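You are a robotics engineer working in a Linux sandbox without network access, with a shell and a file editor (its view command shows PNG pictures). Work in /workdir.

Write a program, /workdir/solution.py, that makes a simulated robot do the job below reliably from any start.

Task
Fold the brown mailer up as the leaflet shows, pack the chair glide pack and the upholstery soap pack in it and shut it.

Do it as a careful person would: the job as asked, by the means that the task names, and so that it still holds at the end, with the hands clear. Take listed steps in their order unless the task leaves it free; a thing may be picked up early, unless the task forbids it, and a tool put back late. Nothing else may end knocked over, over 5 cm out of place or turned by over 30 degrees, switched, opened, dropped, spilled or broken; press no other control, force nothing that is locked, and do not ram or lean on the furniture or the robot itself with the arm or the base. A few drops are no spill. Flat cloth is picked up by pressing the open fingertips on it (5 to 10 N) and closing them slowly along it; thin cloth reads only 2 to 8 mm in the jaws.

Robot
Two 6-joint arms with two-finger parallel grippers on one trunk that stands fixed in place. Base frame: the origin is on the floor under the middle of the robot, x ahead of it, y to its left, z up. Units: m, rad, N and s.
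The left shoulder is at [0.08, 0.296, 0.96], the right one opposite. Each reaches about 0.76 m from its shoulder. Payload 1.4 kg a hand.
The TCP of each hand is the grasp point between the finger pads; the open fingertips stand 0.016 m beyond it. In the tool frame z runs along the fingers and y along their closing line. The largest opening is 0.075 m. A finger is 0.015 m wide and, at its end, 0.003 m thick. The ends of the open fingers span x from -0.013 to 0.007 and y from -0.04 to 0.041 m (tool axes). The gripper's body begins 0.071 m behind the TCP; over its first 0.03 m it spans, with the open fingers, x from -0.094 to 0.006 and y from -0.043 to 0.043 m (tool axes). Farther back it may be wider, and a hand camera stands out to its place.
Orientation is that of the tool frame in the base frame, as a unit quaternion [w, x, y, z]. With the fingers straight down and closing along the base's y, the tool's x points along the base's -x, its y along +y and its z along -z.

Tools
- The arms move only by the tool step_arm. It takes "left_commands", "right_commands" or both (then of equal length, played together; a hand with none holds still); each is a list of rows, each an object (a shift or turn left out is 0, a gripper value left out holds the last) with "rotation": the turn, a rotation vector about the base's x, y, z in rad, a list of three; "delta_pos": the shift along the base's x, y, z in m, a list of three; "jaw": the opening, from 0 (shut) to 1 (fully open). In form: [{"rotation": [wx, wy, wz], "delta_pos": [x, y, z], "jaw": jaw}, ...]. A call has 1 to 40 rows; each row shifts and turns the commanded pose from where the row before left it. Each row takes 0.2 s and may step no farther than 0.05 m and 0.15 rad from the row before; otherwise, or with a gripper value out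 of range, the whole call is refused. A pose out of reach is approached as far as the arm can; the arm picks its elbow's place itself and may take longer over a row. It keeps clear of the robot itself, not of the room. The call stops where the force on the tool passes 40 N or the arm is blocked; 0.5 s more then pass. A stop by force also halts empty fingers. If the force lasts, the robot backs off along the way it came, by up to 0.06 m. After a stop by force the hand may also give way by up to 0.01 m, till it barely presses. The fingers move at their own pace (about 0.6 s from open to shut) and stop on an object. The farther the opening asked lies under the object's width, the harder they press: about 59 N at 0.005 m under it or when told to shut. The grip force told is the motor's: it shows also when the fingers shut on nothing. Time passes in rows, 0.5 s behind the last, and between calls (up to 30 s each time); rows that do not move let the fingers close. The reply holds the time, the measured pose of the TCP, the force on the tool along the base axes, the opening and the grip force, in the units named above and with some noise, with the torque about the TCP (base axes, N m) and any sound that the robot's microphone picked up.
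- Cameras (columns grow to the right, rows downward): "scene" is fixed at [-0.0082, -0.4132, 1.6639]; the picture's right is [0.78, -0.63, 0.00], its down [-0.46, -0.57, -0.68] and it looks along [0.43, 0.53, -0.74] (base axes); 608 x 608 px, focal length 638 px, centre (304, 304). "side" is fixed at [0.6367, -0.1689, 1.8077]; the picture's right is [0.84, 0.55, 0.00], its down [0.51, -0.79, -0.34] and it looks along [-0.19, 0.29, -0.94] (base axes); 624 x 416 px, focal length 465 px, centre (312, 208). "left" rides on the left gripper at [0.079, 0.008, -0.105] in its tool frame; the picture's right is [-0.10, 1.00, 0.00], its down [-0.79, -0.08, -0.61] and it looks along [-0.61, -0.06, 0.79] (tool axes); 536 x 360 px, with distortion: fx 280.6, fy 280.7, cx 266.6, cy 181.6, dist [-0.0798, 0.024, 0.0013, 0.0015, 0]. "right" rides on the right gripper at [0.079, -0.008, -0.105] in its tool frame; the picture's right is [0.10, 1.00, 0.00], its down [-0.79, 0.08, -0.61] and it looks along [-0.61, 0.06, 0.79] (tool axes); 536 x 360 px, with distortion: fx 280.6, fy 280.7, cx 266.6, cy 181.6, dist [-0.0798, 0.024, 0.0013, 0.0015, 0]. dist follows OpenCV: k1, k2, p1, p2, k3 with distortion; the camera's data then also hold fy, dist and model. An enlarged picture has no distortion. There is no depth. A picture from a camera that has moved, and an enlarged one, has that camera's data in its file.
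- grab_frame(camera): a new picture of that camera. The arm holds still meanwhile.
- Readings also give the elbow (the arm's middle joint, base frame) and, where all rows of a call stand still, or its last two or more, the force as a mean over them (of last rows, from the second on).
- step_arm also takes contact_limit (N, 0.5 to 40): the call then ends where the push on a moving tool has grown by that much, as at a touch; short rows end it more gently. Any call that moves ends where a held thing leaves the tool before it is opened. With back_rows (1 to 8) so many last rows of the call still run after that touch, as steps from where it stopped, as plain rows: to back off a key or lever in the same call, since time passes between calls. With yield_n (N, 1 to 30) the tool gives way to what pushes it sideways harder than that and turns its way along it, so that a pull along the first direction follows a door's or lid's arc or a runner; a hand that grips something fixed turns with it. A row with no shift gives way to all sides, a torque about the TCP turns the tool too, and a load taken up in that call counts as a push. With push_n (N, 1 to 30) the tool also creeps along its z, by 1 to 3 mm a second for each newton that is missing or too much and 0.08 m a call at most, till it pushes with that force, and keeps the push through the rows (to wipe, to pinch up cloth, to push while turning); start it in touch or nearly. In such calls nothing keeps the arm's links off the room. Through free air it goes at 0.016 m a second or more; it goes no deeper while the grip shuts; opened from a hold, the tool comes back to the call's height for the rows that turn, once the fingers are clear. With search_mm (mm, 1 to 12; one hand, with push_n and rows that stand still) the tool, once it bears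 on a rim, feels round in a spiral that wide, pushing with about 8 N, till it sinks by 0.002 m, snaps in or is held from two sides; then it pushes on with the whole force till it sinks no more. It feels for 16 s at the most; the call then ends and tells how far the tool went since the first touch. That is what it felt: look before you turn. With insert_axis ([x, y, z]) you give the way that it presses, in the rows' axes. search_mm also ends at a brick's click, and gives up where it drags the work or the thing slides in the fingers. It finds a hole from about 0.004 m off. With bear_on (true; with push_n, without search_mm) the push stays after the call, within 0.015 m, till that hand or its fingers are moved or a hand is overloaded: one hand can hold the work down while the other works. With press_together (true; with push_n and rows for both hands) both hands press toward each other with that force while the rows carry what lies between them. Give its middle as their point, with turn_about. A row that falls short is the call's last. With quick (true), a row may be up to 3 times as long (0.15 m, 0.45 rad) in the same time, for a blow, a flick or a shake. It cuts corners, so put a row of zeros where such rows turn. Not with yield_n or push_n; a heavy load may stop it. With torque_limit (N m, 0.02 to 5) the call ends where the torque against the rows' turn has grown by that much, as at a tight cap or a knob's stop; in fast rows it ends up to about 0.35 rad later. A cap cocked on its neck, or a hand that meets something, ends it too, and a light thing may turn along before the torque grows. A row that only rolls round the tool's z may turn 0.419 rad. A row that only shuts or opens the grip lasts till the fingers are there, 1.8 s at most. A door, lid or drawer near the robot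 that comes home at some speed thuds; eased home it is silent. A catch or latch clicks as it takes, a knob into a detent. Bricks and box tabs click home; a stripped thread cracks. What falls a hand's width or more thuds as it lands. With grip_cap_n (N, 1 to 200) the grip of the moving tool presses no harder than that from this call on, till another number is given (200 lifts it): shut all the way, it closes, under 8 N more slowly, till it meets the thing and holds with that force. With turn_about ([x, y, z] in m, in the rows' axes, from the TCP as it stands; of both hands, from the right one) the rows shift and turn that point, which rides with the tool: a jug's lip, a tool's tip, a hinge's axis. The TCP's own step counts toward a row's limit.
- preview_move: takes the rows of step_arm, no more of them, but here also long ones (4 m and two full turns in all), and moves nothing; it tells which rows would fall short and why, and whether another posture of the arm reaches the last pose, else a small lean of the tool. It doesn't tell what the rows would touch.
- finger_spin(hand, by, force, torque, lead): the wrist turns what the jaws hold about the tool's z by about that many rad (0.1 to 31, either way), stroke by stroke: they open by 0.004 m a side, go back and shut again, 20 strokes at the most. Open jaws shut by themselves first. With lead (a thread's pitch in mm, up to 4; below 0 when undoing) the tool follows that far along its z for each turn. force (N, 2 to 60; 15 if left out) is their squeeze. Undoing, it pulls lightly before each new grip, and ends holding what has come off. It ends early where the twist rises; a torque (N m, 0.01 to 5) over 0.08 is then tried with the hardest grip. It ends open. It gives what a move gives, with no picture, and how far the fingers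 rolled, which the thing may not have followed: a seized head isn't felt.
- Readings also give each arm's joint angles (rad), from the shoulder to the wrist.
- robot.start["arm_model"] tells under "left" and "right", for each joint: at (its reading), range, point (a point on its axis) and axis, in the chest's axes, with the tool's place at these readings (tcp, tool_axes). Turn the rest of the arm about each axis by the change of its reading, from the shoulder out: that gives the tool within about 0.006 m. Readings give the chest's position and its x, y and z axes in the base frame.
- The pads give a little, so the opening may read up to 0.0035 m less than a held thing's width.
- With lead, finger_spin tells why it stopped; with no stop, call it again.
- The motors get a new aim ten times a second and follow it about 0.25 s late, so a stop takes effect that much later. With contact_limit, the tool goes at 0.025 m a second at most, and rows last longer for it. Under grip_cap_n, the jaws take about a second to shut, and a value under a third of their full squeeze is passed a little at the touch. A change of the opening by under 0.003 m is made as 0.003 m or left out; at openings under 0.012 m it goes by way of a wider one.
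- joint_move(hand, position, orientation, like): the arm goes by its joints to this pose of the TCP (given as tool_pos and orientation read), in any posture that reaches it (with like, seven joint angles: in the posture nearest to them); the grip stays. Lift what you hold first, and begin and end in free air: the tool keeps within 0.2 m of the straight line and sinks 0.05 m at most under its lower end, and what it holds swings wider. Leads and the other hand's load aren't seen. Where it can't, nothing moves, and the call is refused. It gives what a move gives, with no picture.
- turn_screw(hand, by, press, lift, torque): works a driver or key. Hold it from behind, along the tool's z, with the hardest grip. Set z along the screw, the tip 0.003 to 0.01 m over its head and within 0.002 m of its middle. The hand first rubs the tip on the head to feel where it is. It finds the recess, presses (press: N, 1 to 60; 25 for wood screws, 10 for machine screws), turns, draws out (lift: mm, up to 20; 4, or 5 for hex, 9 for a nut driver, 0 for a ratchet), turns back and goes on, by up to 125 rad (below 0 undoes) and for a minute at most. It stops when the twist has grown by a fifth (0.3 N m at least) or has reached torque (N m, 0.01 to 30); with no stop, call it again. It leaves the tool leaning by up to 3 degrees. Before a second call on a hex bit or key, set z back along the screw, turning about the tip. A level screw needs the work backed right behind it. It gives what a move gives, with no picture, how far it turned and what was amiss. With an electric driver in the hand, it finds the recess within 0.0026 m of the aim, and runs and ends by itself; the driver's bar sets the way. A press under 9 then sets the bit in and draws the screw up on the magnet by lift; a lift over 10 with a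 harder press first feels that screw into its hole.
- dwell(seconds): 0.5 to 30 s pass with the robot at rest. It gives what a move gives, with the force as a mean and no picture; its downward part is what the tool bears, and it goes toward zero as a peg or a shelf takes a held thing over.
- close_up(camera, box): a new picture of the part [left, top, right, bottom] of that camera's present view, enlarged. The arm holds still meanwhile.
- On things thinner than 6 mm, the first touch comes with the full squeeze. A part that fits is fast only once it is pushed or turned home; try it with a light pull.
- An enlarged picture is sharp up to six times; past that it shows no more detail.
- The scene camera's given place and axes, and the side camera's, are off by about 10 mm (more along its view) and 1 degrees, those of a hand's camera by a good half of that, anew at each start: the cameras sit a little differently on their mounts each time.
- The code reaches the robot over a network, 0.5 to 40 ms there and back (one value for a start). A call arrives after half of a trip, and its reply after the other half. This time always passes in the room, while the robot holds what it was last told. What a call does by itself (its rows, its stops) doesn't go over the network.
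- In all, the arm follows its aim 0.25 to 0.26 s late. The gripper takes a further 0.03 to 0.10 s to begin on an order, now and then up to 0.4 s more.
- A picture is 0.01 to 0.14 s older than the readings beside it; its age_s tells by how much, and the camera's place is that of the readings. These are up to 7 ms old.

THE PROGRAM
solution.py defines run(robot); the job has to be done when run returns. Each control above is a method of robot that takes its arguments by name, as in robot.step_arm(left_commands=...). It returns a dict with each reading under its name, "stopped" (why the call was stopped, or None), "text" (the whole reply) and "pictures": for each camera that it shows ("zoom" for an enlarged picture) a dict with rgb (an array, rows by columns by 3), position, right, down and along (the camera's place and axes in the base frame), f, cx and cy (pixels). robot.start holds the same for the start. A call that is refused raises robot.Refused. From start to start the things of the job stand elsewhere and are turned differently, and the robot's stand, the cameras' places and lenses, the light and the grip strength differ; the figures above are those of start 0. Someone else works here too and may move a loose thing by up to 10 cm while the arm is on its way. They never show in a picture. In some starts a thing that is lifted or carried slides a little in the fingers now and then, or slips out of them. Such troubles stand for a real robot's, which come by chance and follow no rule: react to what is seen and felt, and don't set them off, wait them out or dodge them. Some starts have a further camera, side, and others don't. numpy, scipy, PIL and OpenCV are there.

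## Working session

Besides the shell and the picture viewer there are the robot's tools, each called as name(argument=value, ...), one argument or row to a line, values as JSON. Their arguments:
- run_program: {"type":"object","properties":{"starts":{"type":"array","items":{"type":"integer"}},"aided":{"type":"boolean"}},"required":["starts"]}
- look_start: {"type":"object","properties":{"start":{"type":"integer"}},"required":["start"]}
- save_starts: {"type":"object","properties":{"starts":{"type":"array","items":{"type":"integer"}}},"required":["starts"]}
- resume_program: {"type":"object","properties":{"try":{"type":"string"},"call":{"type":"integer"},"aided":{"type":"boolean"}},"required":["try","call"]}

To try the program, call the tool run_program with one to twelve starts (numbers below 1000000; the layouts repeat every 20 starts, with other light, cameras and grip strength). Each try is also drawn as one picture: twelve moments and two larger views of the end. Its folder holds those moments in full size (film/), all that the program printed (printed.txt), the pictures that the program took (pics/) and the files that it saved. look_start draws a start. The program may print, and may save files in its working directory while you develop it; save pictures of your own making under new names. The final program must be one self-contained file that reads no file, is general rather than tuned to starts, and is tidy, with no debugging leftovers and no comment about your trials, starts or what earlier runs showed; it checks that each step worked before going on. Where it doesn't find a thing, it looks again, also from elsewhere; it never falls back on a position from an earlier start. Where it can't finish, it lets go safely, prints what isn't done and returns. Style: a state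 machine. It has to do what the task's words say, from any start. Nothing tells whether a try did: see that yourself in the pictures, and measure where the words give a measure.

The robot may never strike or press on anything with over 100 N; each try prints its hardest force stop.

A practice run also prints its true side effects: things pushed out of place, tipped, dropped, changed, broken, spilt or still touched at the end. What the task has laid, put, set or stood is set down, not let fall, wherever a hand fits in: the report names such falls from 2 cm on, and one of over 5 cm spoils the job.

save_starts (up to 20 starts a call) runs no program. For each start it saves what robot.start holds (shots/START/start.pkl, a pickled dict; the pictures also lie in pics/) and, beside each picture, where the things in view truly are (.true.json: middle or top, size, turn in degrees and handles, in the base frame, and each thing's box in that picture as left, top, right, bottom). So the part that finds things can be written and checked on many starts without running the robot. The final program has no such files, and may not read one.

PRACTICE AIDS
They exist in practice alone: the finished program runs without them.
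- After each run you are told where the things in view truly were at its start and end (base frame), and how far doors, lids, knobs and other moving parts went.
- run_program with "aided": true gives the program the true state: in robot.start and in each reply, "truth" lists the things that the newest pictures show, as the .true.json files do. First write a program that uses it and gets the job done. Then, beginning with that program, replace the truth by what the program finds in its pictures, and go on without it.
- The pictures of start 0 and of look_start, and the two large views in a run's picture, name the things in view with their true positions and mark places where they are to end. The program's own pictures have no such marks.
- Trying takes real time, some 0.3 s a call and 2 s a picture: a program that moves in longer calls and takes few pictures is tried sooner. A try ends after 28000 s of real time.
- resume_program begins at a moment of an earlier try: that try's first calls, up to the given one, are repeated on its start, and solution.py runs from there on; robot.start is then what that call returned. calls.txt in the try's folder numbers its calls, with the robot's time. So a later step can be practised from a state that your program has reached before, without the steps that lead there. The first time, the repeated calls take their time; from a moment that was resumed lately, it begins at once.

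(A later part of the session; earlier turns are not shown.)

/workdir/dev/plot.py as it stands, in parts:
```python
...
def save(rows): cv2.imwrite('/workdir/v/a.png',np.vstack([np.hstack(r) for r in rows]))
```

```bash
cd /workdir/dev; sed -n 305,470p c7_job.py
```

```text
        box, resting = self.box, self.box.angles["front"]
        angle = max(resting, min(resting + 30, 62))
        self.pinch(s, *pose(box, angle, 28 * np.tan(rad(angle - resting))), 41, 0.055, "front wall")
        path = self.path(s).line(*pose(box, angle), rows=3).line(force=-6 * EZ * (angle < 80), rows=2)
        for step in sweep(angle, 91, 6):
            path.line(*pose(box, step))
        self.go(path)
        self.expect({"front": 90})
        self.slide(s, self.site_for(-s))
        self.check()

    def push_over(self, s, name, pose, first, last, force):
        """Push a panel round with the shut fingers, hold it there till its crease has set, and let it come back."""
        def at(angle, gap=0.0):
            angles, u, v, tool = pose(angle)
            tip, inward = touching(self.box.bent(angles), name, u, v, tool, gap)
            return tip, tool, inward

        tip, tool, _ = at(first - 4, 8)
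        path = self.come_to(s, tip, tool, 0, 0.04)
        for angle in sweep(first, last, int((last - first) / 7)):
            tip, tool, inward = at(angle)
            path.line(tip, tool, force=force(angle) * inward)
        self.go(path.wait(2))
        self.robot.dwell(seconds=15)
        path, free = self.path(s), 0.65 * (last - 12) - 5
        for angle in sweep(last, free + 3, 5):
            tip, tool, inward = at(angle)
            path.line(tip, tool, force=force(last) * inward * max(0, angle - free - 15) / 60)
        self.go(self.backed_out(path.line(at(free, 6)[0]), max(0.11, path.tip[2] - self.box.centre[2] + 0.03)))

    def brace_back(self, s):
        """Press the floor with this hand so that its body keeps the loose back wall from tipping forward."""
        if not self.lies_at(self.site_for(-s), 4):
            self.hold_front(s)
        if self.holding.get(s) != "floor":
            self.free_hands()
            self.press(s, s * 30, 10, [(25, 20)])

    def fold_ear(self, s, end):
        if end == BACK_END and not self.locked:
            self.brace_back(-s)
        else:
            self.hold_front(-s)
        name, box = f"{NAME[s]} {END[end]} ear", self.box
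        back = box.angles["back"]

        def front_pose(angle):
            tool = box.hand(s * 15, np.interp(angle, (0, 70, 150), (21, 18, 12)))
            return {name: angle}, s * np.interp(angle, (0, 60), (130.3, 126.3)), -90.5, tool

        def back_pose(angle):
            """The hand winds between the wing and the flap, and a loose back wall gives way to it."""
            roll, pitch, spin, loaded = (np.interp(angle, (-4, 10, 25, 45, 70, 160), values) for values in (
                (42, 40, 36, 32, 16, 18), (14, 11, 26, 32, 46, 45),
                (12, -8, -13, -14, -13, 0), (81, 81, 81, 81, 80, 60)))
            wall = back if self.locked else np.interp(angle - box.angles[name], (0, 10), (back, loaded))
            return ({name: angle, "back": wall}, s * np.interp(angle, (0, 60), (130.3, 126.3)), 90.5,
                    box.hand(s * roll, pitch, s * spin))

        first = max(0, box.angles[name] - 5)
        self.push_over(s, name, back_pose if end == BACK_END else front_pose, first, 160,
                       lambda angle: 1.5 * min(1, (angle - first) / 20))
        self.expect({name: 90, "back": back if self.locked or end == FRONT_END else 65})
        if self.holding[-s] == "floor":
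            self.let_go(-s)
        self.check(name, *[NAME[s] + " wing"] * (end == BACK_END))

    def fold_flap(self, s):
        self.hold_front(-s)
        top, inner, box = NAME[s] + " top", NAME[s] + " inner", self.box
        first, kink = box.flap(s), box.angles[inner]

        def pose(angle):
            return ({top: angle - kink, inner: kink}, s * 205, 0,
                    box.hand(s * np.interp(angle, (50, 100, 160), (24, 10, 8)), 25))

        self.push_over(s, inner, pose, first, 168, lambda angle: 3 * min(1, (angle - first) / 70))
        self.expect({top: 102 - kink})
        self.check(top)

    def straighten_back(self, s):
        """Nudge the lid forward till the back wall stands upright."""
        self.hold_front(-s)
        box, tool = self.box, self.box.hand(s * 55, 22, s * 70)

        def behind(angle, gap):
            return box.bent({"back": angle}).on("lid", s * 64, 238, -gap)

        self.fly(self.path(s).swing(box.at(s * 160, 0, 200), tool))
        path = self.come_to(s, behind(box.angles["back"], 20), tool, 0, 0.05)
        for angle in np.linspace(box.angles["back"], 98, 6):
            path.line(behind(angle, 12))
        path.wait(5).line(behind(76, 16))
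        self.go(path.line(path.tip - 0.06 * tool[:, 2]))
        self.expect({"back": 83})
        self.check("back")

    def tip_up(self, s):
        """Tip the mailer by its front wall till a finger fits under this side wall; give where that wall ends."""
        box, holder = self.box, self.arms[-s]
        first, axes = holder.tip()
        end = start = box.on(NAME[s] + " outer", s * 157, 0, 0)
        for _ in range(3):
            missing = 21 - box.local(end)[2]
            if missing > 4:
                path = self.path(-s).line(force=-3 * EZ, rows=2)
                self.go(path.swivel(box.at(-s * 93, 0, 0), box.way(0, -s * missing / 250, 0), 3).wait(2))
                tip, tool = holder.tip()
                end = tip + tool @ axes.T @ (start - first)
        return box.local(end)[::2] * (s, 1)

    def roll_side(self, s):
        """Raise a side wall over its ears, roll the inner wall down inside, and squeeze till the tabs lock."""
        self.hold_front(-s)
        box, side = self.box, NAME[s]
        held, force = self.arms[-s].tip(planned=True), self.arms[-s].force

        def pad(u, z, roll, opening):
            return outer_pad(box, s, u, z, roll, 28, opening)

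        def behind_wall(angle, gap=0):
            out, reach = np.interp(angle, (15, 45), (7, 2.5)) + gap, np.interp(angle, (45, 90), (50, 48))
            u, z = reach * cos(angle) + out * sin(angle), reach * sin(angle) - out * cos(angle)
            return pad(93.3 + u, THICK / 2 + z, 45, 75)

        first = box.angles[side + " outer"]
        if first < 25:
            u, z = self.tip_up(s)
            self.go(self.come_to(s, *pad(u + 19 - z, 8, 45, 75), 75, 0.09).line(*pad(u - 8, 8, 45, 75), rows=3).wait(1))
        else:
            self.go(self.come_to(s, *behind_wall(first, 7), 75, 0.09))
        path = self.path(s)
        for angle in sweep(max(first, 15), 90, 13):
            path.line(*behind_wall(angle), force=2 * box.way(-s * sin(angle), 0, cos(angle)))
        self.go(path.wait(2), self.path(-s).wait(3).line(*held, force=force, rows=4), may_lose=True)
        if np.linalg.norm(self.arms[s].tip()[0] - path.tip) > 0.022:
            raise Unfinished(f"the {side} wall does not rise")
        path = self.path(s)
        for roll, opening in ((37, 70), (29, 64), (21, 58), (14, 54), (9, 50)):
            path.grip(opening).line(*pad(95.5, 50, roll, opening))
        path.wait(3)
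        for z, opening, roll, down, rows in ((50, 50, 7, 3, 2), (42, 49, 6, 5, 2), (34, 48, 5, 6, 2), (26, 46, 4, 7, 3),
                                             (18, 44, 3, 6.5, 3), (10, 42, 2, 5.5, 3)):
            path.grip(opening).line(*pad(95.5, z - opening * sin(roll), roll, opening),
                                    force=box.way(-s * 1.5, 0, -down), rows=rows)
        self.go(path.wait(3), may_lose=True)
        self.heard = ""
        self.go(self.path(s).line(force=-2 * EZ, rows=2).grip(27).line(*pad(95.5, 15, 1, 27), rows=3).wait(1),
                may_lose=True)
        self.go(self.path(s).grip(0).line(*pad(95.5, 15, 1, 10), force=np.zeros(3), rows=2).wait(6), may_lose=True)
        doubled = 0.006 < self.arms[s].width < 0.012
        # The pad's friction draws the inner wall down, so that its tabs sink into the slots.
        self.go(self.path(s).wait(3).line(*pad(95.5, 4, 1, 10), force=-14 * EZ, rows=6).wait(3),
                grip_cap_n=5, may_lose=True)
        self.go(self.path(s).line(force=-5 * EZ, rows=3).wait(12).line(force=np.zeros(3), rows=3),
                grip_cap_n=1, may_lose=True)
        self.go(self.path(s).grip(26, 5), may_lose=True)
        self.go(self.backed_out(self.path(s), 0.12), grip_cap_n=FULL_GRIP, may_lose=True)
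        if doubled and "click" not in self.heard:
            top, tool = box.at(s * 88, 0, 67), box.hand(s * 20, 20)
            path = self.come_to(s, top + 0.012 * EZ, tool, 0, 0.03).line(top, rows=4).line(force=-14 * EZ, rows=3)
            self.go(path.wait(5).line(force=np.zeros(3), rows=2).grip(14, 3).line(top + 0.05 * EZ))
        self.expect({side + " outer": 89.6, side + " top": 84, side + " inner": 95.5, side + " front ear": 90,
                     side + " back ear": 90, "front": 90, "back": 89.5})
        if doubled and "click" in self.heard:
```

```bash
cd /workdir; sed -n 120,252p runs/132_start138/calls.txt | awk '{printf "%s %s %s | ", $1,$2,$4} END{print ""}'; ls runs/132_start138/pics | grep png | tr '\n' ' '; cat dev/rp.py; cat dev/x10.py; cat dev/xq.py; cat dev/d_dev.py
```

```text
120 398.9 step_arm | 121 401.3 step_arm | 122 402.4 step_arm | 123 404.8 step_arm | 124 407.8 step_arm | 125 407.8 grab_frame | 126 407.9 grab_frame | 127 414.0 step_arm | 128 417.4 step_arm | 129 419.5 step_arm | 130 428.3 step_arm | 131 443.8 dwell | 132 446.6 step_arm | 133 448.9 step_arm | 134 451.7 step_arm | 135 455.9 step_arm | 136 455.9 grab_frame | 137 456.0 grab_frame | 138 465.3 step_arm | 139 469.1 step_arm | 140 473.3 step_arm | 141 475.9 step_arm | 142 475.9 grab_frame | 143 476.0 grab_frame | 144 480.9 step_arm | 145 488.0 step_arm | 146 503.5 dwell | 147 506.3 step_arm | 148 509.0 step_arm | 149 509.1 grab_frame | 150 509.1 grab_frame | 151 513.9 step_arm | 152 519.8 step_arm | 153 535.3 dwell | 154 538.2 step_arm | 155 541.1 step_arm | 156 541.2 grab_frame | 157 541.2 grab_frame | 158 547.0 step_arm | 159 549.3 step_arm | 160 557.4 step_arm | 161 561.3 step_arm | 162 561.4 grab_frame | 163 561.5 grab_frame | 164 566.2 step_arm | 165 569.1 step_arm | 166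 572.5 step_arm | 167 576.1 step_arm | 168 583.0 step_arm | 169 585.1 step_arm | 170 586.2 step_arm | 171 587.0 step_arm | 172 587.8 step_arm | 173 588.9 step_arm | 174 592.4 step_arm | 175 593.5 step_arm | 176 596.5 step_arm | 177 601.1 step_arm | 178 601.1 grab_frame | 179 601.2 grab_frame | 180 607.8 step_arm | 181 607.8 grab_frame | 182 607.9 grab_frame | 183 628.9 step_arm | 184 632.8 step_arm | 185 635.6 step_arm | 186 638.1 step_arm | 187 638.2 grab_frame | 188 638.3 grab_frame | 189 643.1 step_arm | 190 645.6 step_arm | 191 649.2 step_arm | 192 656.1 step_arm | 193 657.8 step_arm | 194 660.0 step_arm | 195 662.9 step_arm | 196 667.6 step_arm | 197 670.4 step_arm | 198 672.4 step_arm | 199 674.3 step_arm | 200 680.7 step_arm | 201 684.1 step_arm | 202 684.1 grab_frame | 203 684.2 grab_frame | 204 691.1 step_arm | 205 693.6 step_arm | 206 697.2 step_arm | 207 704.0 step_arm | 208 705.8 step_arm | 209 707.9 step_arm | 210 710.9 step_arm | 211 715.6 step_arm | 212 718.4 step_arm | 213 720.3 step_arm | 214 722.3 step_arm | 215 728.7 step_arm | 216 732.0 step_arm | 217 732.1 grab_frame | 218 732.2 grab_frame | 219 740.4 step_arm | 220 743.0 step_arm | 221 746.6 step_arm | 222 753.5 step_arm | 223 755.2 step_arm | 224 757.4 step_arm | 225 760.3 step_arm | 226 764.5 step_arm | 227 767.5 step_arm | 228 769.5 step_arm | 229 771.4 step_arm | 230 777.8 step_arm | 231 781.2 step_arm | 232 781.2 grab_frame | 233 781.3 grab_frame | 234 791.5 step_arm | 235 794.1 step_arm | 236 797.7 step_arm | 237 804.5 step_arm | 238 806.3 step_arm | 239 808.5 step_arm | 240 811.4 step_arm | 241 816.2 step_arm | 242 819.0 step_arm | 243 820.9 step_arm | 244 822.9 step_arm | 245 829.3 step_arm | 246 832.6 step_arm | 247 832.7 grab_frame | 248 832.8 grab_frame | 249 839.1 step_arm | 250 840.6 step_arm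 | 251 841.8 step_arm | 252 844.7 step_arm | 
000_left.png 000_right.png 000_scene.png 000_side.png 002_left.png 005_left.png 007_left.png 010_left.png 014_right.png 017_right.png 020_right.png 029_left.png 030_right.png 034_left.png 036_left.png 039_left.png 041_left.png 044_left.png 047_left.png 049_left.png 052_left.png 056_right.png 058_right.png 061_right.png 063_right.png 066_right.png 068_right.png 071_right.png 073_right.png 077_left.png 078_right.png 089_left.png 090_right.png 100_left.png 101_right.png 107_left.png 108_right.png 119_left.png 120_right.png 129_left.png 130_right.png 154_left.png 155_right.png 167_left.png 168_right.png 174_left.png 175_right.png 182_left.png 183_right.png 190_left.png 191_right.png 196_left.png 197_right.png 214_left.png 215_right.png 217_left.png 218_right.png 224_left.png 225_right.png 240_left.png 241_right.png 256_left.png 257_right.png 272_left.png 273_right.png 288_left.png 289_right.png from lib import *
def state(run,name):
    for f in sorted(glob.glob(f'/workdir/runs/{run}/*.state'),key=lambda f:int(f.split('/')[-1][:-6])):
        d=pickle.load(open(f,'rb'))
        if d['state']==name: return d
def views(run,d,nl,nr,widths={},forces={}):
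    arms={k:mk(Arm,v) for k,v in d['arms'].items()};P={}
    for s,n in((LEFT,nl),(RIGHT,nr)):
        a=arms[s];f=f'/workdir/runs/{run}/pics/{n:03d}_{a.hand}';p=json.load(open(f+'.json'));p['rgb']=np.array(Image.open(f+'.png'))[...,:3];A,t=camera_pose(p)
        T=A@a.mount[0].T;a.measured=inverse(a.hand,t-T@a.mount[1],T);a.way=np.zeros(6);a.width=widths.get(s,0);P[s]=p
    return [(P[s],arms[s].camera_at(arms[s].measured),[part for a in arms.values() for part in a.solids(a is not arms[s])],1+forces.get(s,0)/4) for s in(LEFT,RIGHT)]

def experiment(job):
    r=job.robot.start
    for t in r.get('truth',[]): job.T[t['name']]=t;job.fresh[t['name']]=999
    for s,a in job.arms.items():
        a.read(r);a.q=a.measured.copy();a.told=a.reading;a.jaw=min(1,a.width/.075)
        for dz in(.03,-.005,0): a.astray=True;job.fly(job.path(s).line(job.path(s).tip+dz*EZ))
    job.rest(RIGHT);job.robot.grab_frame(camera='right');job.box=job.truth(-1)[0].bent(job.box.angles);job.check()
    try: print(work(job,make_states(job),19))
    except Halt: print('HALT')

_run=run
def run(robot):
    import contextlib
    with open('log.txt','w') as f,contextlib.redirect_stdout(f): _run(robot)
    L=open('log.txt').read().split('\n');names=[l.split(' call')[0] for l in L if l.startswith('[')]
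    print('repeats',[n for k,n in enumerate(names) if n in names[:k]]);print(*[l[:130] for l in L if l[:1] not in ' [' or l.startswith('  stop')][-9:],sep='\n')
# ---- development wrapper
import pickle,base64,zlib,time,traceback
np.set_printoptions(precision=3,suppress=True,linewidth=200)
nums=lambda v:'('+','.join(f'{a:.0f}' for a in v)+')'
TRUE={n:'brown mailer '+{'front':'front wall','back':'back wall','tuck':'tuck flap'}.get(n,n.replace('outer','outer wall').replace('inner','inner wall').replace(' top',' wall top').replace('wing','lid wing')) for n in CREASES}
SH={n:''.join(w[0] for w in n.split()) if ' ' in n else n[0].upper() for n in CREASES}
class Spy:
    def __init__(s,robot): s.r=robot;s.Refused=robot.Refused;s.start=robot.start;s.calls=0;s.job=None;s.time=0
    def __getattr__(s,n):
        def f(**k):
            r=getattr(s.r,n)(**k);s.calls+=1;s.time=r.get('time_s',s.time)
            if s.job is not None:
                for t in r.get('truth',[]): s.job.T[t['name']]=t;s.job.fresh[t['name']]=s.calls
                if n=='grab_frame': s.job.pics.append(r['pictures'][k['camera']])
            if r.get('heard'): print('  heard',r['heard'])
            for key in r:
                if 'out of reach' in key: print('  !',key[:5],r[key][:90])
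            if r.get('stopped'): print('  stop',r['stopped'][:200])
            return r
        return f
def felt(a):
    pts,ax,p,T=chain(a.hand,a.measured);J=np.cross(ax,p+T@TIP-pts);w=1/(LAG_SCATTER*STIFFNESS)
    return a.force+np.linalg.lstsq(J*w[:,None],STIFFNESS*(a.q-a.measured)*w,rcond=None)[0]
class Halt(BaseException): pass
class Dev(Job):
    G=None;n=0;state=''
    def __init__(s,robot): super().__init__(robot);s.T={};s.fresh={};s.pics=[]
    def enter(s,state,index):
        if index>=STOP: raise Halt
        s.state=state.name;r=s.robot;s.pics=[];d={k:v for k,v in s.__dict__.items() if k!='robot'};d['index']=index;d['calls']=r.calls+1
        d['arms']={k:a.__dict__ for k,a in s.arms.items()};d['packs']=[p.__dict__ for p in s.packs];d['box']=s.box and s.box.__dict__
        if not DRY and r.calls>getattr(s,'calls0',0): r.dwell(seconds=.5);pickle.dump(d,open(f'{r.calls}.state','wb'))
        print(f'[{index}] {state.name} call {r.calls} t{r.time:.0f}')
    def truth(s,since):
        "true box in my frame, and the angles seen lately"
        if s.G is None or s.fresh.get('brown mailer',-1)<since: return None,{}
        m=s.T['brown mailer'];R,t=s.G;A={n:s.T[k]['now'] for n,k in TRUE.items() if k in s.T and s.fresh.get(k,-1)>=since}
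        return Mailer(vec(*(R@vec(*m['centre'])+t)[:2],s.box.centre[2]),R@rot_z(rad(m['yaw']))),A
    def sight_blank(s,count):
        super().sight_blank(count)
        if 'brown mailer' in s.T:
            m=s.T['brown mailer'];R=rot_z(s.box.yaw-rad(m['yaw']));s.G=R,s.box.centre-R@vec(*m['centre'][:2],.74)
            print('  gauge',nums((s.box.centre-vec(*m['centre'][:2],.74))*1e3),round(np.degrees(wrap(s.box.yaw-rad(m['yaw']))),1),'mat',s.mat)
    def view(s,camera):
        v=super().view(camera);v.raw=(s.pics[-1],(v.axes,v.place),[p for a in s.arms.values() for p in a.solids(a.hand!=camera)],v.unsteady)
        if s.state.startswith(('find','calib')): s.keep(dict(raw=[v.raw],box=s.box and s.box.__dict__,T=s.T,cam=camera),'cal')
        if s.state.startswith('pack'): s.keep(dict(raw=[v.raw],box=s.box.__dict__,T=s.T,G=s.G,state=s.state),'pk')
        return v
    def keep(s,d,kind):
        if not DRY: s.n+=1;open(f'{s.n:03d}.{kind}','wb').write(zlib.compress(pickle.dumps(d),1))
    def measure(s,views,moved,fixed):
        since=s.robot.calls-1;exp=s.box
        if CHEAT and 'side' in s.cams: s.robot.grab_frame(camera='side')
        true,A=s.truth(since);s.keep(dict(raw=[v.raw for v in views],box=exp.__dict__,moved=moved,fixed=fixed,true=true and true.__dict__,A=A,state=s.state,holding=dict(s.holding)),'look')
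        got=fit_mailer(exp,views,moved,fixed);o=f'  look{s.n} '
        dev=lambda a,b:nums(b.local(a.centre)[:2])+f'y{np.degrees(wrap(a.yaw-b.yaw)):.1f}'
        if got is None: o+='LOST '
        else: o+='%d/%d '%edge_support(got,views)+'moved'+dev(got,exp)+' '+' '.join(f'{SH[n]}={got.angles[n]:.0f}' for n in CREASES if n in moved or abs(got.angles[n]-exp.angles[n])>4)
        if true is not None:
            g=got or exp;o+=' | err'+dev(g,true)+(f" tilt{s.T['brown mailer']['tilt']}" if s.T['brown mailer']['tilt'] else '')+' '+' '.join(f'{SH[n]}:{a:.0f}' for n,a in A.items() if n in moved or abs(a-g.angles[n])>5)
            if CHEAT:
                if got is None or np.linalg.norm(g.centre-true.centre)>.004 or abs(wrap(g.yaw-true.yaw))>.035: g=true.bent(g.angles);o+=' CHEAT'
                got=g.bent({n:a for n,a in A.items() if n not in fixed})
        print(o)
        if got is None: raise Unfinished('the mailer was not seen where it should be')
        return got
    def grasp_for(s,pack,least):
        g=super().grasp_for(pack,least);t=s.T.get(pack.name);o=''
        if t and s.G: o='err'+nums(1e3*pack.axes.T@(pack.centre-s.G[0]@vec(*t['centre'])-s.G[1]))+' y%.0f'%np.degrees(wrap(2*(np.arctan2(pack.axes[1,0],pack.axes[0,0])-rad(t['yaw'])-np.arctan2(s.G[0][1,0],s.G[0][0,0])))/2)
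        print('  pack',pack.centre[:2],round(np.degrees(np.arctan2(pack.axes[1,0],pack.axes[0,0]))),'fit%.2f'%pack.fit,g and g[2],o);return g
    def lies_inside(s,pack,*a):
        ok=super().lies_inside(pack,*a);t=s.T.get(pack.name);o=''
        if t and s.G: o=' true'+nums(s.box.local(s.G[0]@vec(*t['centre'])+s.G[1]))+' y%.0f'%((t['yaw']-np.degrees(s.box.yaw))%180)
        print('  inside',ok,'fit%.2f'%pack.fit,nums(s.box.local(pack.centre)),'y%.0f'%(np.degrees(np.arctan2(pack.axes[1,0],pack.axes[0,0])-s.box.yaw)%180),o);return ok
    def tip_up(s,side):
        e=super().tip_up(side)
        if LOUD or 'experiment' in globals(): print('  tipped',e)
        return e
    def pinch(s,side,*a,**k):
        try: super().pinch(side,*a,**k)
        finally: r=s.arms[side];print('  pinch',round(r.width*1e3,1),nums(s.box.local(r.tip()[0])-s.box.local(a[0])))
    def go(s,*paths,**k):
        super().go(*paths,**k)
        if LOUD and any(w in s.state for w in LOUD):
            _,A=s.truth(-1);old=s.__dict__.setdefault('old',{});o=[f'{SH[n]}={a:.0f}' for n,a in A.items() if abs(a-old.get(n,0))>=2];old.update({n:a for n,a in A.items() if abs(a-old.get(n,0))>=2})
            print('   ',*[f"{p.arm.hand[0]}{nums(s.box.local(p.arm.tip()[0]))} d{nums(s.box.axes.T@(p.arm.tip()[0]-p.tip)*1e3)} f{nums(s.box.axes.T@felt(p.arm))} w{p.arm.width*1e3:.0f}" for p in paths],*o)
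    def recover(s):
        if not RECOVER:
            if 'side' in s.cams: s.robot.grab_frame(camera='side')
            raise Halt
        super().recover()
def run(robot):
    spy=Spy(robot);index=0
    if BLOB:
        d=pickle.loads(zlib.decompress(base64.b64decode(BLOB)));job=Dev.__new__(Dev);index=job.index0=d.pop('index');spy.calls=job.calls0=d.pop('calls');job.__dict__.update(d);job.robot=spy;job.__dict__.setdefault('pressed',False);job.__dict__.setdefault('slides',0)
        def mk(c,v): o=c.__new__(c);o.__dict__.update(v);return o
        job.arms={k:mk(Arm,v) for k,v in d['arms'].items()};job.packs=[mk(Pack,{'taken_at':None,**v}) for v in d['packs']];job.box=d['box'] and mk(Mailer,d['box']);index=job.index0=[t.name for t in make_states(job)].index(job.state)
    else: job=Dev(spy);job.cams=list(robot.start['pictures']);job.T={t['name']:t for t in robot.start.get('truth',[])}
    spy.job=job;t0=time.time()
    if 'experiment' in globals(): return experiment(job)
    try: print('RESULT',work(job,make_states(job),index))
    except Halt: print('HALT')
    except Exception: print(traceback.format_exc()[-900:])
    if job.G: print('end',*[f'{SH[n]}:{a:.0f}' for n,a in job.truth(-1)[1].items() if n in('lid','tuck','left wing','right wing')])
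    print(f'calls {spy.calls} t{spy.time:.0f} real {time.time()-t0:.0f}')
```

```bash
cd /workdir/dev; sed -n 470,500p c7_job.py; cat mont.py | head -30; cd /workdir; python3 - <<'E'
from PIL import Image
ids=['196_left','197_right','214_left','215_right','217_left','218_right','224_left','225_right','240_left','241_right','288_left','289_right']
W,H=536,360
im=Image.new('RGB',(W*3,H*4))
for k,i in enumerate(ids):
    im.paste(Image.open(f'runs/132_start138/pics/{i}.png').convert('RGB'),((k%3)*W,(k//3)*H))
im.save('v/a138.png')
E
```

```text
        if doubled and "click" in self.heard:
            self.locked.add(s)
            self.check()
        else:
            self.check(side + " outer", side + " inner", side + " top", "back")

    # Packing

    def make_room(self):
        """Stand the folded mailer where the right hand reaches into it, and let go of it."""
        far = self.far_left()
        goal = self.site(WORK_X - 0.02 * far, -0.08 - 0.03 * far, -28 * far)
        if not self.lies_at(goal):
            if LEFT in self.holding:
                self.slide(LEFT, goal)
            else:
                self.hold_side(RIGHT, goal)
        self.free_hands()

    def find_pack(self, pack):
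        """Look for a pack on the table beside the mat, from one place after the other."""
        height, arm = self.box.centre[2], self.arms[RIGHT]

        def outside(point):
            return np.any(np.abs(self.box.local(point)[:2]) > (95, 60)) and point[1] < self.mat[1] + 0.245

        for x, beside, heading in ((-0.06, -0.36, 0), (-0.06, -0.46, 0.2), (-0.08, -0.3, -0.6), (-0.12, -0.3, 0.6)):
            tip = vec(np.clip(self.mat[0] + x, 0.33, 0.47), self.mat[1] + beside, height + 0.19)
            tool = easiest(arm, [rot_z(heading) @ rot_y(-rad(lean)) @ DOWN for lean in (10, 20, 30)],
                           lambda tool: [(tip, tool)])
            self.fly(self.path(RIGHT).grip(75).travel(tip, tool).wait(1))
import sys,cv2,numpy as np
def mont(files,out,cols,scale=1.0,label=True):
    ims=[]
    for f in files:
        im=cv2.imread(f) if isinstance(f,str) else f
        if im is None: continue
        im=cv2.resize(im,None,fx=scale,fy=scale,interpolation=cv2.INTER_AREA if scale<1 else cv2.INTER_CUBIC)
        if label and isinstance(f,str): cv2.putText(im,f[-28:],(3,14),0,0.45,(0,255,255),1)
        ims.append(im)
    h=max(i.shape[0] for i in ims);w=max(i.shape[1] for i in ims)
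    rows=(len(ims)+cols-1)//cols
    M=np.zeros((rows*h,cols*w,3),np.uint8)
    for k,i in enumerate(ims): M[k//cols*h:k//cols*h+i.shape[0],k%cols*w:k%cols*w+i.shape[1]]=i
    cv2.imwrite(out,M)
if __name__=='__main__':
    mont(sys.argv[4:],sys.argv[1],int(sys.argv[2]),float(sys.argv[3]))
```

View /workdir/v/a138.png

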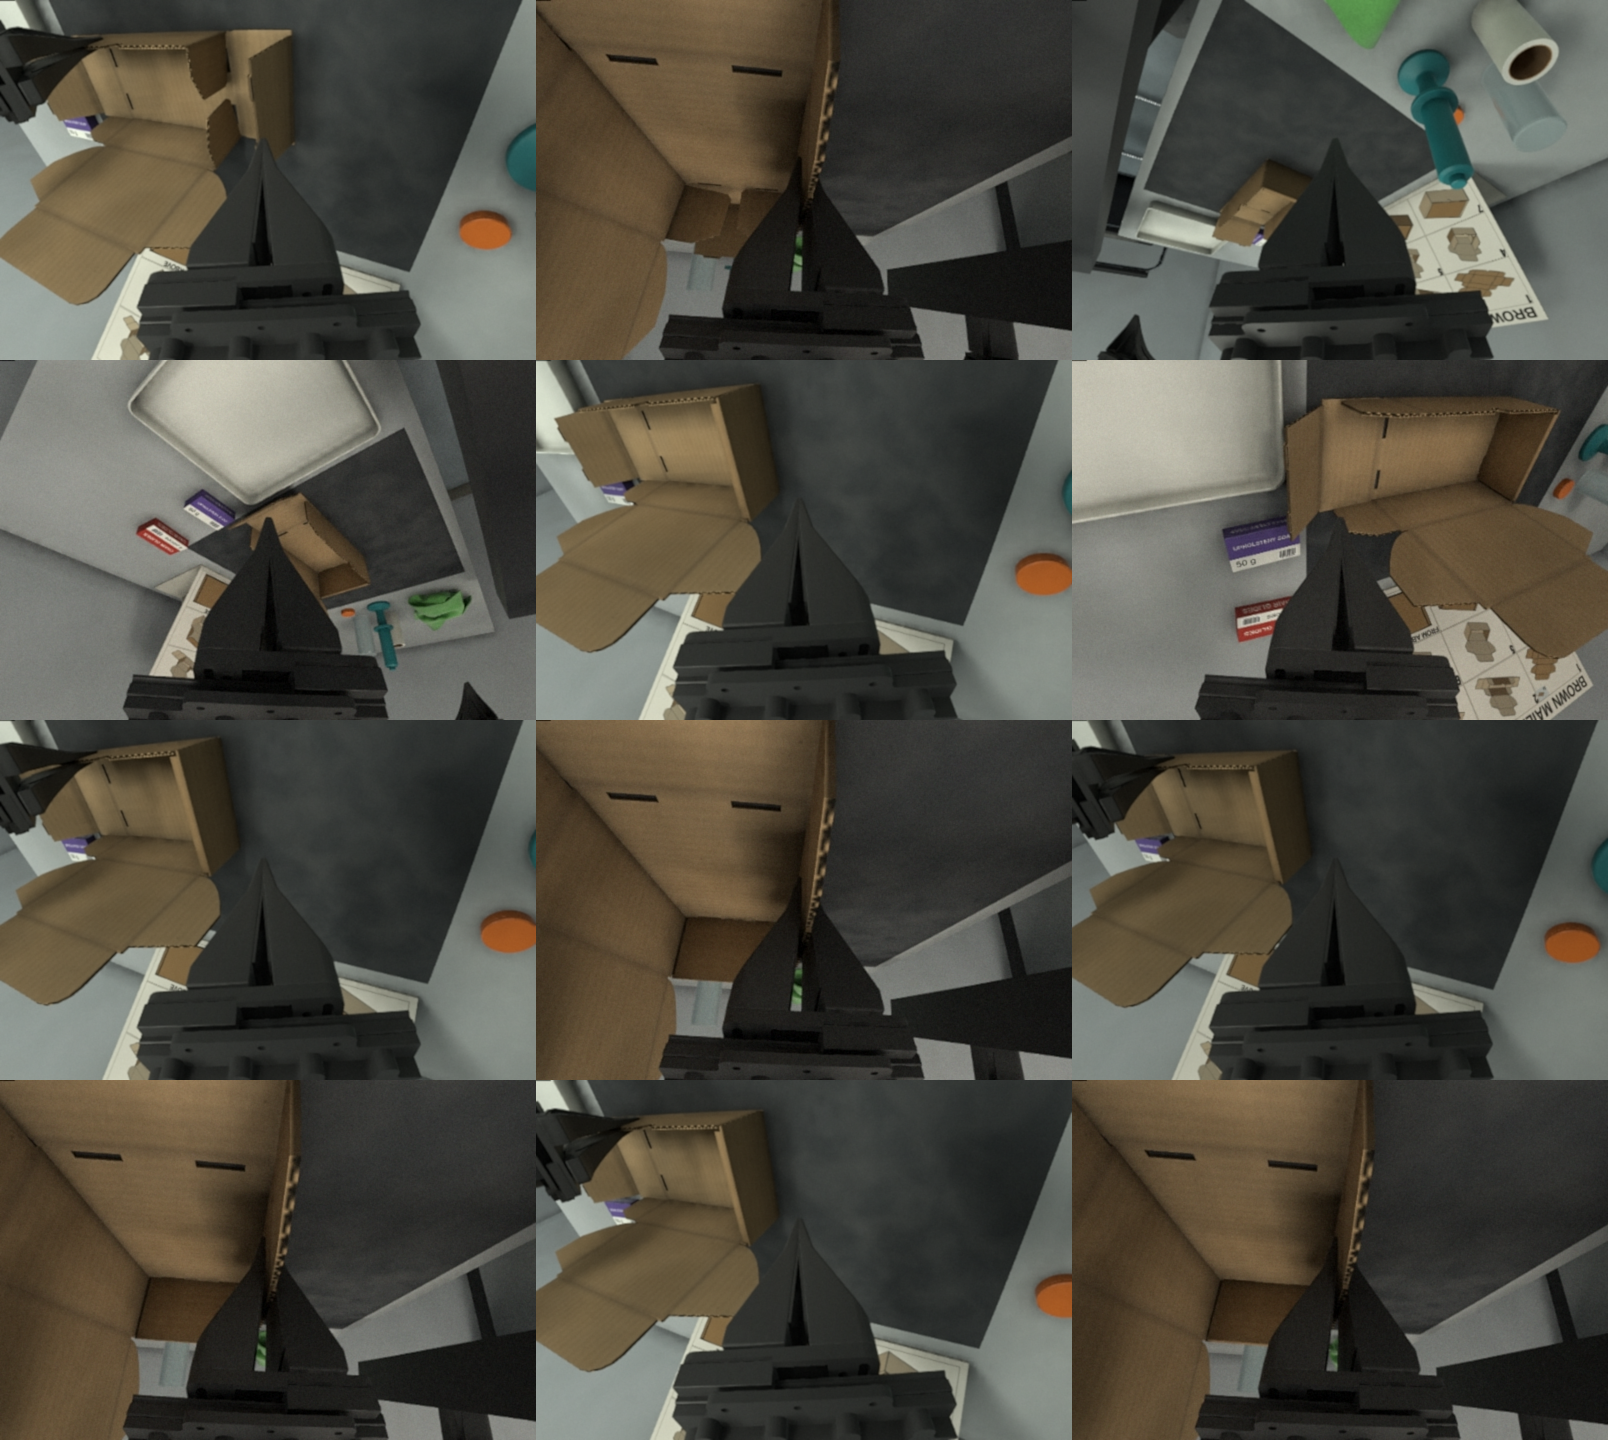

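```bash
cd /workdir/dev; cat > ../solution.py <<'E'
def run(robot):
    print(robot.start["text"][:1500])
    print({k:v for k,v in robot.start.items() if k in ("heard","stopped")})
    r=robot.dwell(seconds=0.5)
    print(r["text"][:1200])
    for c in ("scene","left","right"): robot.grab_frame(camera=c)
E
sed -n 1,140p c6_hands.py
```

```text
# ------------------------------------------------------------ hands and eyes

TABLE_GUESS = 0.74
CHEST_FRONT = 0.18
WORK_X = 0.425
FULL_GRIP = 200


def room_at(arm, tip, tool):
    """How much room a pose leaves to the joints' ends and to the robot's chest, in metres."""
    camera = tip + tool @ vec(0.08, 0, -0.12)
    return min(0.3 * joint_margin(arm.joints_for(tip, tool)), camera[0] - 0.02 - CHEST_FRONT)


def easiest(arm, options, poses):
    """The first option whose poses all leave enough room, or else the one that leaves most."""
    return max(options, key=lambda option: min(0.036, *(room_at(arm, *pose) for pose in poses(option))))


def leaning_home(arm, tip, lean):
    """Tool axes that lean toward the arm's own shoulder."""
    away = tip - arm_root(arm.hand)
    return rot_z(np.arctan2(away[1], away[0])) @ rot_y(-rad(lean)) @ DOWN


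def calibrate(arms, sightings, blank):
    """Fit the arms' errors and the blank's pose to the sightings of it; give the blank."""
    def misfit(values, only=None):
        errors = {s: values[4 + 36 * n:40 + 36 * n] for n, s in enumerate(arms)}
        misses = []
        for s, q, way, gravity, seen_axes, seen_place in sightings:
            if only not in (None, s):
                misses.append(np.full(6, np.nan))
                continue
            axes, place = arms[s].camera_at(q, way, errors[s], gravity)
            twist = turn_of(rot_z(values[3]) @ seen_axes @ axes.T)
            shift = values[:3] + rot_z(values[3]) @ seen_place - place + np.cross(twist, 0.15 * axes[:, 2])
            misses.append(np.r_[shift / 0.0005, twist / 0.002])
        return np.concatenate(misses + [(errors[s] - ERROR_MEAN) / ERROR_SPREAD for s in arms])

    values = np.concatenate([blank.centre, [blank.yaw]] + [arm.errors for arm in arms.values()])
    owners = [None] * 4 + [s for s in arms for _ in range(36)]
    for _ in range(2):
        miss = misfit(values)
        slopes = [misfit(values + 1e-6 * step, owner) - miss for step, owner in zip(np.eye(len(values)), owners)]
        values = values - np.linalg.lstsq(np.nan_to_num(slopes).T / 1e-6, miss, rcond=None)[0]
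    if np.sqrt(np.mean(misfit(values)[:-72] ** 2)) > 2.5:
        raise Unfinished("the views of the blank do not agree")
    for n, arm in enumerate(arms.values()):
        arm.errors = values[4 + 36 * n:40 + 36 * n]
    return Mailer(values[:3], rot_z(values[3]))


class Hands:
    """Moving, holding and looking: what all the steps of the job are made of."""

    def __init__(self, robot):
        self.robot = robot
        self.arms = {s: Arm(NAME[s], robot.start) for s in (LEFT, RIGHT)}
        self.box, self.mat = None, None
        self.holding = {}
        self.heard = ""

    # Moving

    def path(self, s):
        return Path(self.arms[s])

    def go(self, *paths, **options):
        reply = play(self.robot, self.arms.values(), *paths, **options)
        self.heard += str(reply.get("heard", ""))

    def fly(self, *paths, **options):
        """Move through free air, which also shows how the arms trail their commands."""
        before = [path.arm.q for path in paths]
        self.go(*(path.wait(2) for path in paths), **options)
        for path, q in zip(paths, before):
            path.arm.settle(q)

    def come_to(self, s, tip, tool, opening, distance):
        """Bring a hand to that distance short of a pose; give the path that goes on to it."""
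        self.fly(self.path(s).grip(opening).swing(tip - distance * tool[:, 2], tool), grip_cap_n=FULL_GRIP)
        return self.path(s).line(tip - 0.015 * tool[:, 2], speed=0.08).line(tip, rows=4).wait(1)

    def rest(self, *sides):
        """Take these hands up beside the mailer, from where their cameras see it."""
        paths = []
        for s in sides:
            tip = self.box.at(s * 195, -20, 135)
            tip[0] = max(tip[0], 0.33)
            tool = easiest(self.arms[s], [self.box.hand(s * 25, pitch) for pitch in (0, 10, 20, 30)],
                           lambda tool: [(tip, tool)])
            path = self.path(s)
            if np.linalg.norm(path.tip - tip) > 0.025 or np.linalg.norm(turn_of(path.tool @ tool.T)) > 0.25:
                paths.append(path.swing(tip, tool).grip(0, 2))
        if paths:
            self.fly(*paths)

    def backed_out(self, path, height):
        """Add a way back along the fingers, till the tips are that high over the table."""
        rise = self.box.centre[2] + height - path.tip[2]
        return path.line(path.tip - path.tool[:, 2] * np.clip(rise / -path.tool[2, 2], 0.02, 0.16), speed=0.1)

    # Holding the mailer

    def press(self, s, u, v, leans=tuple(product((20, 35), (0, 10, 20, 30)))):
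        """Press the mailer's floor onto the mat with the shut fingertips."""
        tip = self.box.at(u, v, 3)
        tool = easiest(self.arms[s], [self.box.hand(s * roll, pitch) for roll, pitch in leans],
                       lambda tool: [(tip, tool), (tip - 0.1 * tool[:, 2], tool)])
        self.go(self.come_to(s, tip, tool, 0, 0.1).line(force=-12 * EZ, rows=2).wait(1))
        self.holding[s] = "floor"

    def pinch(self, s, tip, tool, opening, distance, what, thinnest=0.001, thickest=0.005):
        """Take card between the fingers and check that it is there."""
        self.go(self.come_to(s, tip, tool, opening, distance).grip(0, 6))
        self.holding[s] = what
        if not thinnest < self.arms[s].width < thickest:
            raise Unfinished(f"the {NAME[s]} hand missed the {what}")

    def let_go(self, s):
        """Take a hand off what it holds, and back to its rest."""
        what = self.holding.pop(s, None)
        if what:
            path = self.path(s).line(force=np.zeros(3), rows=2).wait(1)
            if what == "wall's top":
                path.line(path.tip + 0.02 * EZ)
            elif what != "floor":
                self.go(path)
                path = self.path(s).grip(32, 4)
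            self.go(self.backed_out(path, 0.105), may_lose=True)
        self.rest(s)

    # Looking

    def view(self, camera):
        picture = self.robot.grab_frame(camera=camera)["pictures"][camera]
        solids = [part for arm in self.arms.values() for part in arm.solids(arm.hand != camera)]
        for arm in self.arms.values():
            if arm.hand == camera:
```

resume_program(
  try="runs/132_start138",
  call=170,
  aided=true,
)

```text
start 138: the program ran to its end; ended at 587 s after 4 calls; force stops 0; side effects: mailer front is still touched; mailer left side is still touched; mailer left inner is still touched; picture: runs/133_start138/film.png
truly, at the start (base frame, m): brown mailer middle [0.347, 0.141, 0.741], turned -60.0 degrees; chair glide pack middle [0.639, -0.157, 0.749], turned -97.0 degrees; brown mailer inside top [0.35, 0.143, 0.743], turned -60.0 degrees; upholstery soap pack middle [0.511, -0.151, 0.749], turned 91.0 degrees; brown mailer left outer wall middle [0.284, 0.249, 0.741], turned to -0.0 degrees (shut 90.0, open 0.0); brown mailer back wall middle [0.423, 0.185, 0.741], turned to -0.0 degrees (shut 90.0, open 0.0); brown mailer left back ear middle [0.364, 0.284, 0.741], turned to 0.0 degrees (shut 90.0, open 0.0); brown mailer left wall top middle [0.266, 0.279, 0.741], turned to 0.0 degrees (shut 90.0, open 0.0); brown mailer front wall middle [0.271, 0.097, 0.741], turned to 0.0 degrees (shut 90.0, open 0.0); brown mailer left front ear middle [0.214, 0.197, 0.741], turned to -0.0 degrees (shut 90.0, open 0.0); brown mailer left inner wall middle [0.249, 0.309, 0.741], turned to 0.0 degrees (shut 90.0, open 0.0); brown mailer lid middle [0.498, 0.228, 0.741], turned to -0.0 degrees (shut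 90.0, open 0.0); brown mailer left lid wing middle [0.445, 0.32, 0.741], turned to 0.0 degrees (shut 90.0, open 0.0); brown mailer right back ear middle [0.479, 0.085, 0.741], turned to 0.0 degrees (shut 90.0, open 0.0); brown mailer right outer wall middle [0.409, 0.033, 0.741], turned to -0.0 degrees (shut 90.0, open 0.0); brown mailer right front ear middle [0.329, -0.002, 0.741], turned to -0.0 degrees (shut 90.0, open 0.0)
truly, at the end (base frame, m): brown mailer middle [0.43, 0.069, 0.741], turned -90.0 degrees; chair glide pack middle [0.639, -0.157, 0.749], turned -97.0 degrees; brown mailer inside top [0.434, 0.069, 0.743], turned -90.0 degrees; upholstery soap pack middle [0.511, -0.151, 0.749], turned 91.0 degrees; brown mailer left front ear middle [0.398, 0.159, 0.772], turned to 89.5 degrees (shut 90.0, open 0.0); brown mailer left inner wall middle [0.43, 0.147, 0.775], turned to 70.7 degrees (shut 90.0, open 0.0); brown mailer left outer wall middle [0.43, 0.163, 0.773], turned to 89.1 degrees (shut 90.0, open 0.0); brown mailer left wall top middle [0.43, 0.16, 0.804], turned to 92.1 degrees (shut 90.0, open 0.0); brown mailer left back ear middle [0.464, 0.159, 0.774], turned to 89.4 degrees (shut 90.0, open 0.0); brown mailer right front ear middle [0.373, -0.046, 0.772], turned to 1.0 degrees (shut 90.0, open 0.0); brown mailer front wall middle [0.373, 0.069, 0.773], turned to 89.8 degrees (shut 90.0, open 0.0); brown mailer right outer wall middle [0.43, -0.056, 0.742], turned to 0.8 degrees (shut 90.0, open 0.0); brown mailer back wall middle [0.489, 0.069, 0.773], turned to 84.3 degrees (shut 90.0, open 0.0); brown mailer right wall top middle [0.43, -0.09, 0.745], turned to 43.7 degrees (shut 90.0, open 0.0); brown mailer left lid wing middle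 [0.497, 0.174, 0.859], turned to 0.1 degrees (shut 90.0, open 0.0); brown mailer right back ear middle [0.49, -0.046, 0.771], turned to -1.0 degrees (shut 90.0, open 0.0)
truly, parts that move: brown mailer left outer wall turns from 90 (shut) to 0 (open) degrees: -0 at the start, -0.1 to 89.1 on the way, 89.1 at the end; brown mailer back wall turns from 90 (shut) to 0 (open) degrees: -0 at the start, -0.7 to 139.8 on the way, 84.3 at the end; brown mailer left back ear turns from 90 (shut) to 0 (open) degrees: 0 at the start, -7.6 to 154.2 on the way, 89.4 at the end; brown mailer left wall top turns from 90 (shut) to 0 (open) degrees: 0 at the start, 0 to 157 on the way, 92.1 at the end; brown mailer front wall turns from 90 (shut) to 0 (open) degrees: 0 at the start, 0 to 89.9 on the way, 89.8 at the end; brown mailer left front ear turns from 90 (shut) to 0 (open) degrees: -0 at the start, -0 to 162.9 on the way, 89.5 at the end; brown mailer left inner wall turns from 90 (shut) to 0 (open) degrees: 0 at the start, 0 to 72.5 on the way, 70.7 at the end; brown mailer lid turns from 90 (shut) to 0 (open) degrees: -0 at the start, -0.4 to 11 on the way, 1.1 at the end
time_s: 586.2
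left_tool_pos: [0.4138, 0.154, 0.7623]
left_orientation: [0.216, -0.001, 0.976, -0.02]
left_wrist_force: [-0.3, 0.7, 0.2]
left_ft_torque: [0.01, 0.06, 0.02]
left_gripper_width: 0.0266
left_finger_force: 1.7
left_joint angles: [0.407, 0.532, 0.0, 2.121, 0.07, 1.702, 0.379]
left_elbow: [0.2018, 0.2391, 1.1869]
right_tool_pos: [0.3693, 0.0123, 0.7871]
right_orientation: [-0.185, 0.683, -0.676, -0.205]
right_wrist_force: [-3.8, -7.4, 12.2]
right_ft_torque: [0.88, -0.16, 0.09]
right_gripper_width: 0.0022
right_finger_force: 55.5
right_joint angles: [0.695, 0.649, 0.0, 1.796, 0.339, 1.133, -0.805]
right_elbow: [0.1979, -0.1848, 1.1699]
right joints allow a turn about the tool's z of: [2.967, -1.222]
chest position: [-0.0001, -0.0, 0.9599]
chest axes: [[1.0, 0.0, 0.0001], [0.0, 1.0, 0.0001], [-0.0001, -0.0001, 1.0]]
{'stopped': None}
time_s: 587.2
left_tool_pos: [0.4138, 0.1541, 0.7623]
left_orientation: [0.216, -0.001, 0.976, -0.02]
left_wrist_force: [0.4, -1.4, -0.3]
left_mean force: [0.31, -0.62, -0.08]
left_ft_torque: [-0.01, 0.06, 0.0]
left_gripper_width: 0.0266
left_finger_force: 0.9
left_joint angles: [0.407, 0.532, 0.0, 2.121, 0.07, 1.702, 0.379]
left_elbow: [0.2018, 0.2391, 1.1869]
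right_tool_pos: [0.3693, 0.0123, 0.7871]
right_orientation: [-0.185, 0.683, -0.676, -0.205]
right_wrist_force: [-3.7, -6.5, 12.1]
right_mean force: [-3.71, -6.63, 12.26]
right_ft_torque: [0.79, -0.17, 0.1]
right_gripper_width: 0.0022
right_finger_force: 55.4
right_joint angles: [0.695, 0.649, 0.0, 1.796, 0.339, 1.133, -0.805]
right_elbow: [0.1979, -0.1848, 1.1699]
chest position: [-0.0001, -0.0, 0.9599]
chest axes: [[1.0, 0.0, 0.0002], [0.0, 1.0, 0.0001], [-0.0002, -0.0001, 1.0]]
```

```bash
cd /workdir/dev; cat > ../solution.py <<'E'
def run(robot):
    for t in (robot.start, robot.dwell(seconds=0.5)):
        print({k:v for k,v in t.items() if k in ("time_s","heard","stopped") or "force" in k or "width" in k or "tool_pos" in k})
E
grep -n "def play" -A62 c2_arm.py
```

```text
271:def play(robot, arms, *paths, may_lose=False, **options):
272-    """Run the paths of one or both arms together."""
273-    count = max(len(path.rows) for path in paths)
274-    for path in paths:
275-        path.wait(count - len(path.rows))
276-    goals = [{path.arm.hand: path.arm.advance(*path.rows[k]) for path in paths} for k in range(count)]
277-    moving = [path.arm for path in paths]
278-    while goals:
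279-        commands, poses, numbers = rows_between({arm.hand: arm.told for arm in moving}, goals)
280-        reply = robot.step_arm(**commands, **options)
281-        for arm in arms:
282-            arm.read(reply)
283-        if not reply["stopped"]:
284-            # A row that falls short is the call's last.
285-            short = " ".join(str(reply[key]) for key in reply if "hand out of reach" in key)
286-            last = row_named(short, len(numbers))
287-            for arm in moving:
288-                arm.told, arm.astray = poses[last][arm.hand], arm.astray or bool(short)
289-            goals = goals[numbers[last] + 1:]
290-            continue
291-        # A stop takes the aim of both arms back to where they are, and with it their push.
292-        for arm in arms:
293-            arm.told, arm.astray = arm.reading, True
294-        if not (may_lose and "left the tool" in reply["stopped"]):
295-            for arm in arms:
296-                arm.give_in()
297-            raise Stopped("a motion was stopped: " + reply["stopped"])
298-        for arm in arms:
299-            if arm not in moving:
300-                play(robot, arms, Path(arm).wait(2), may_lose=True)
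301-        goals = goals[numbers[row_named(reply["stopped"], len(numbers))]:]
302-    return reply
303-
304-
```

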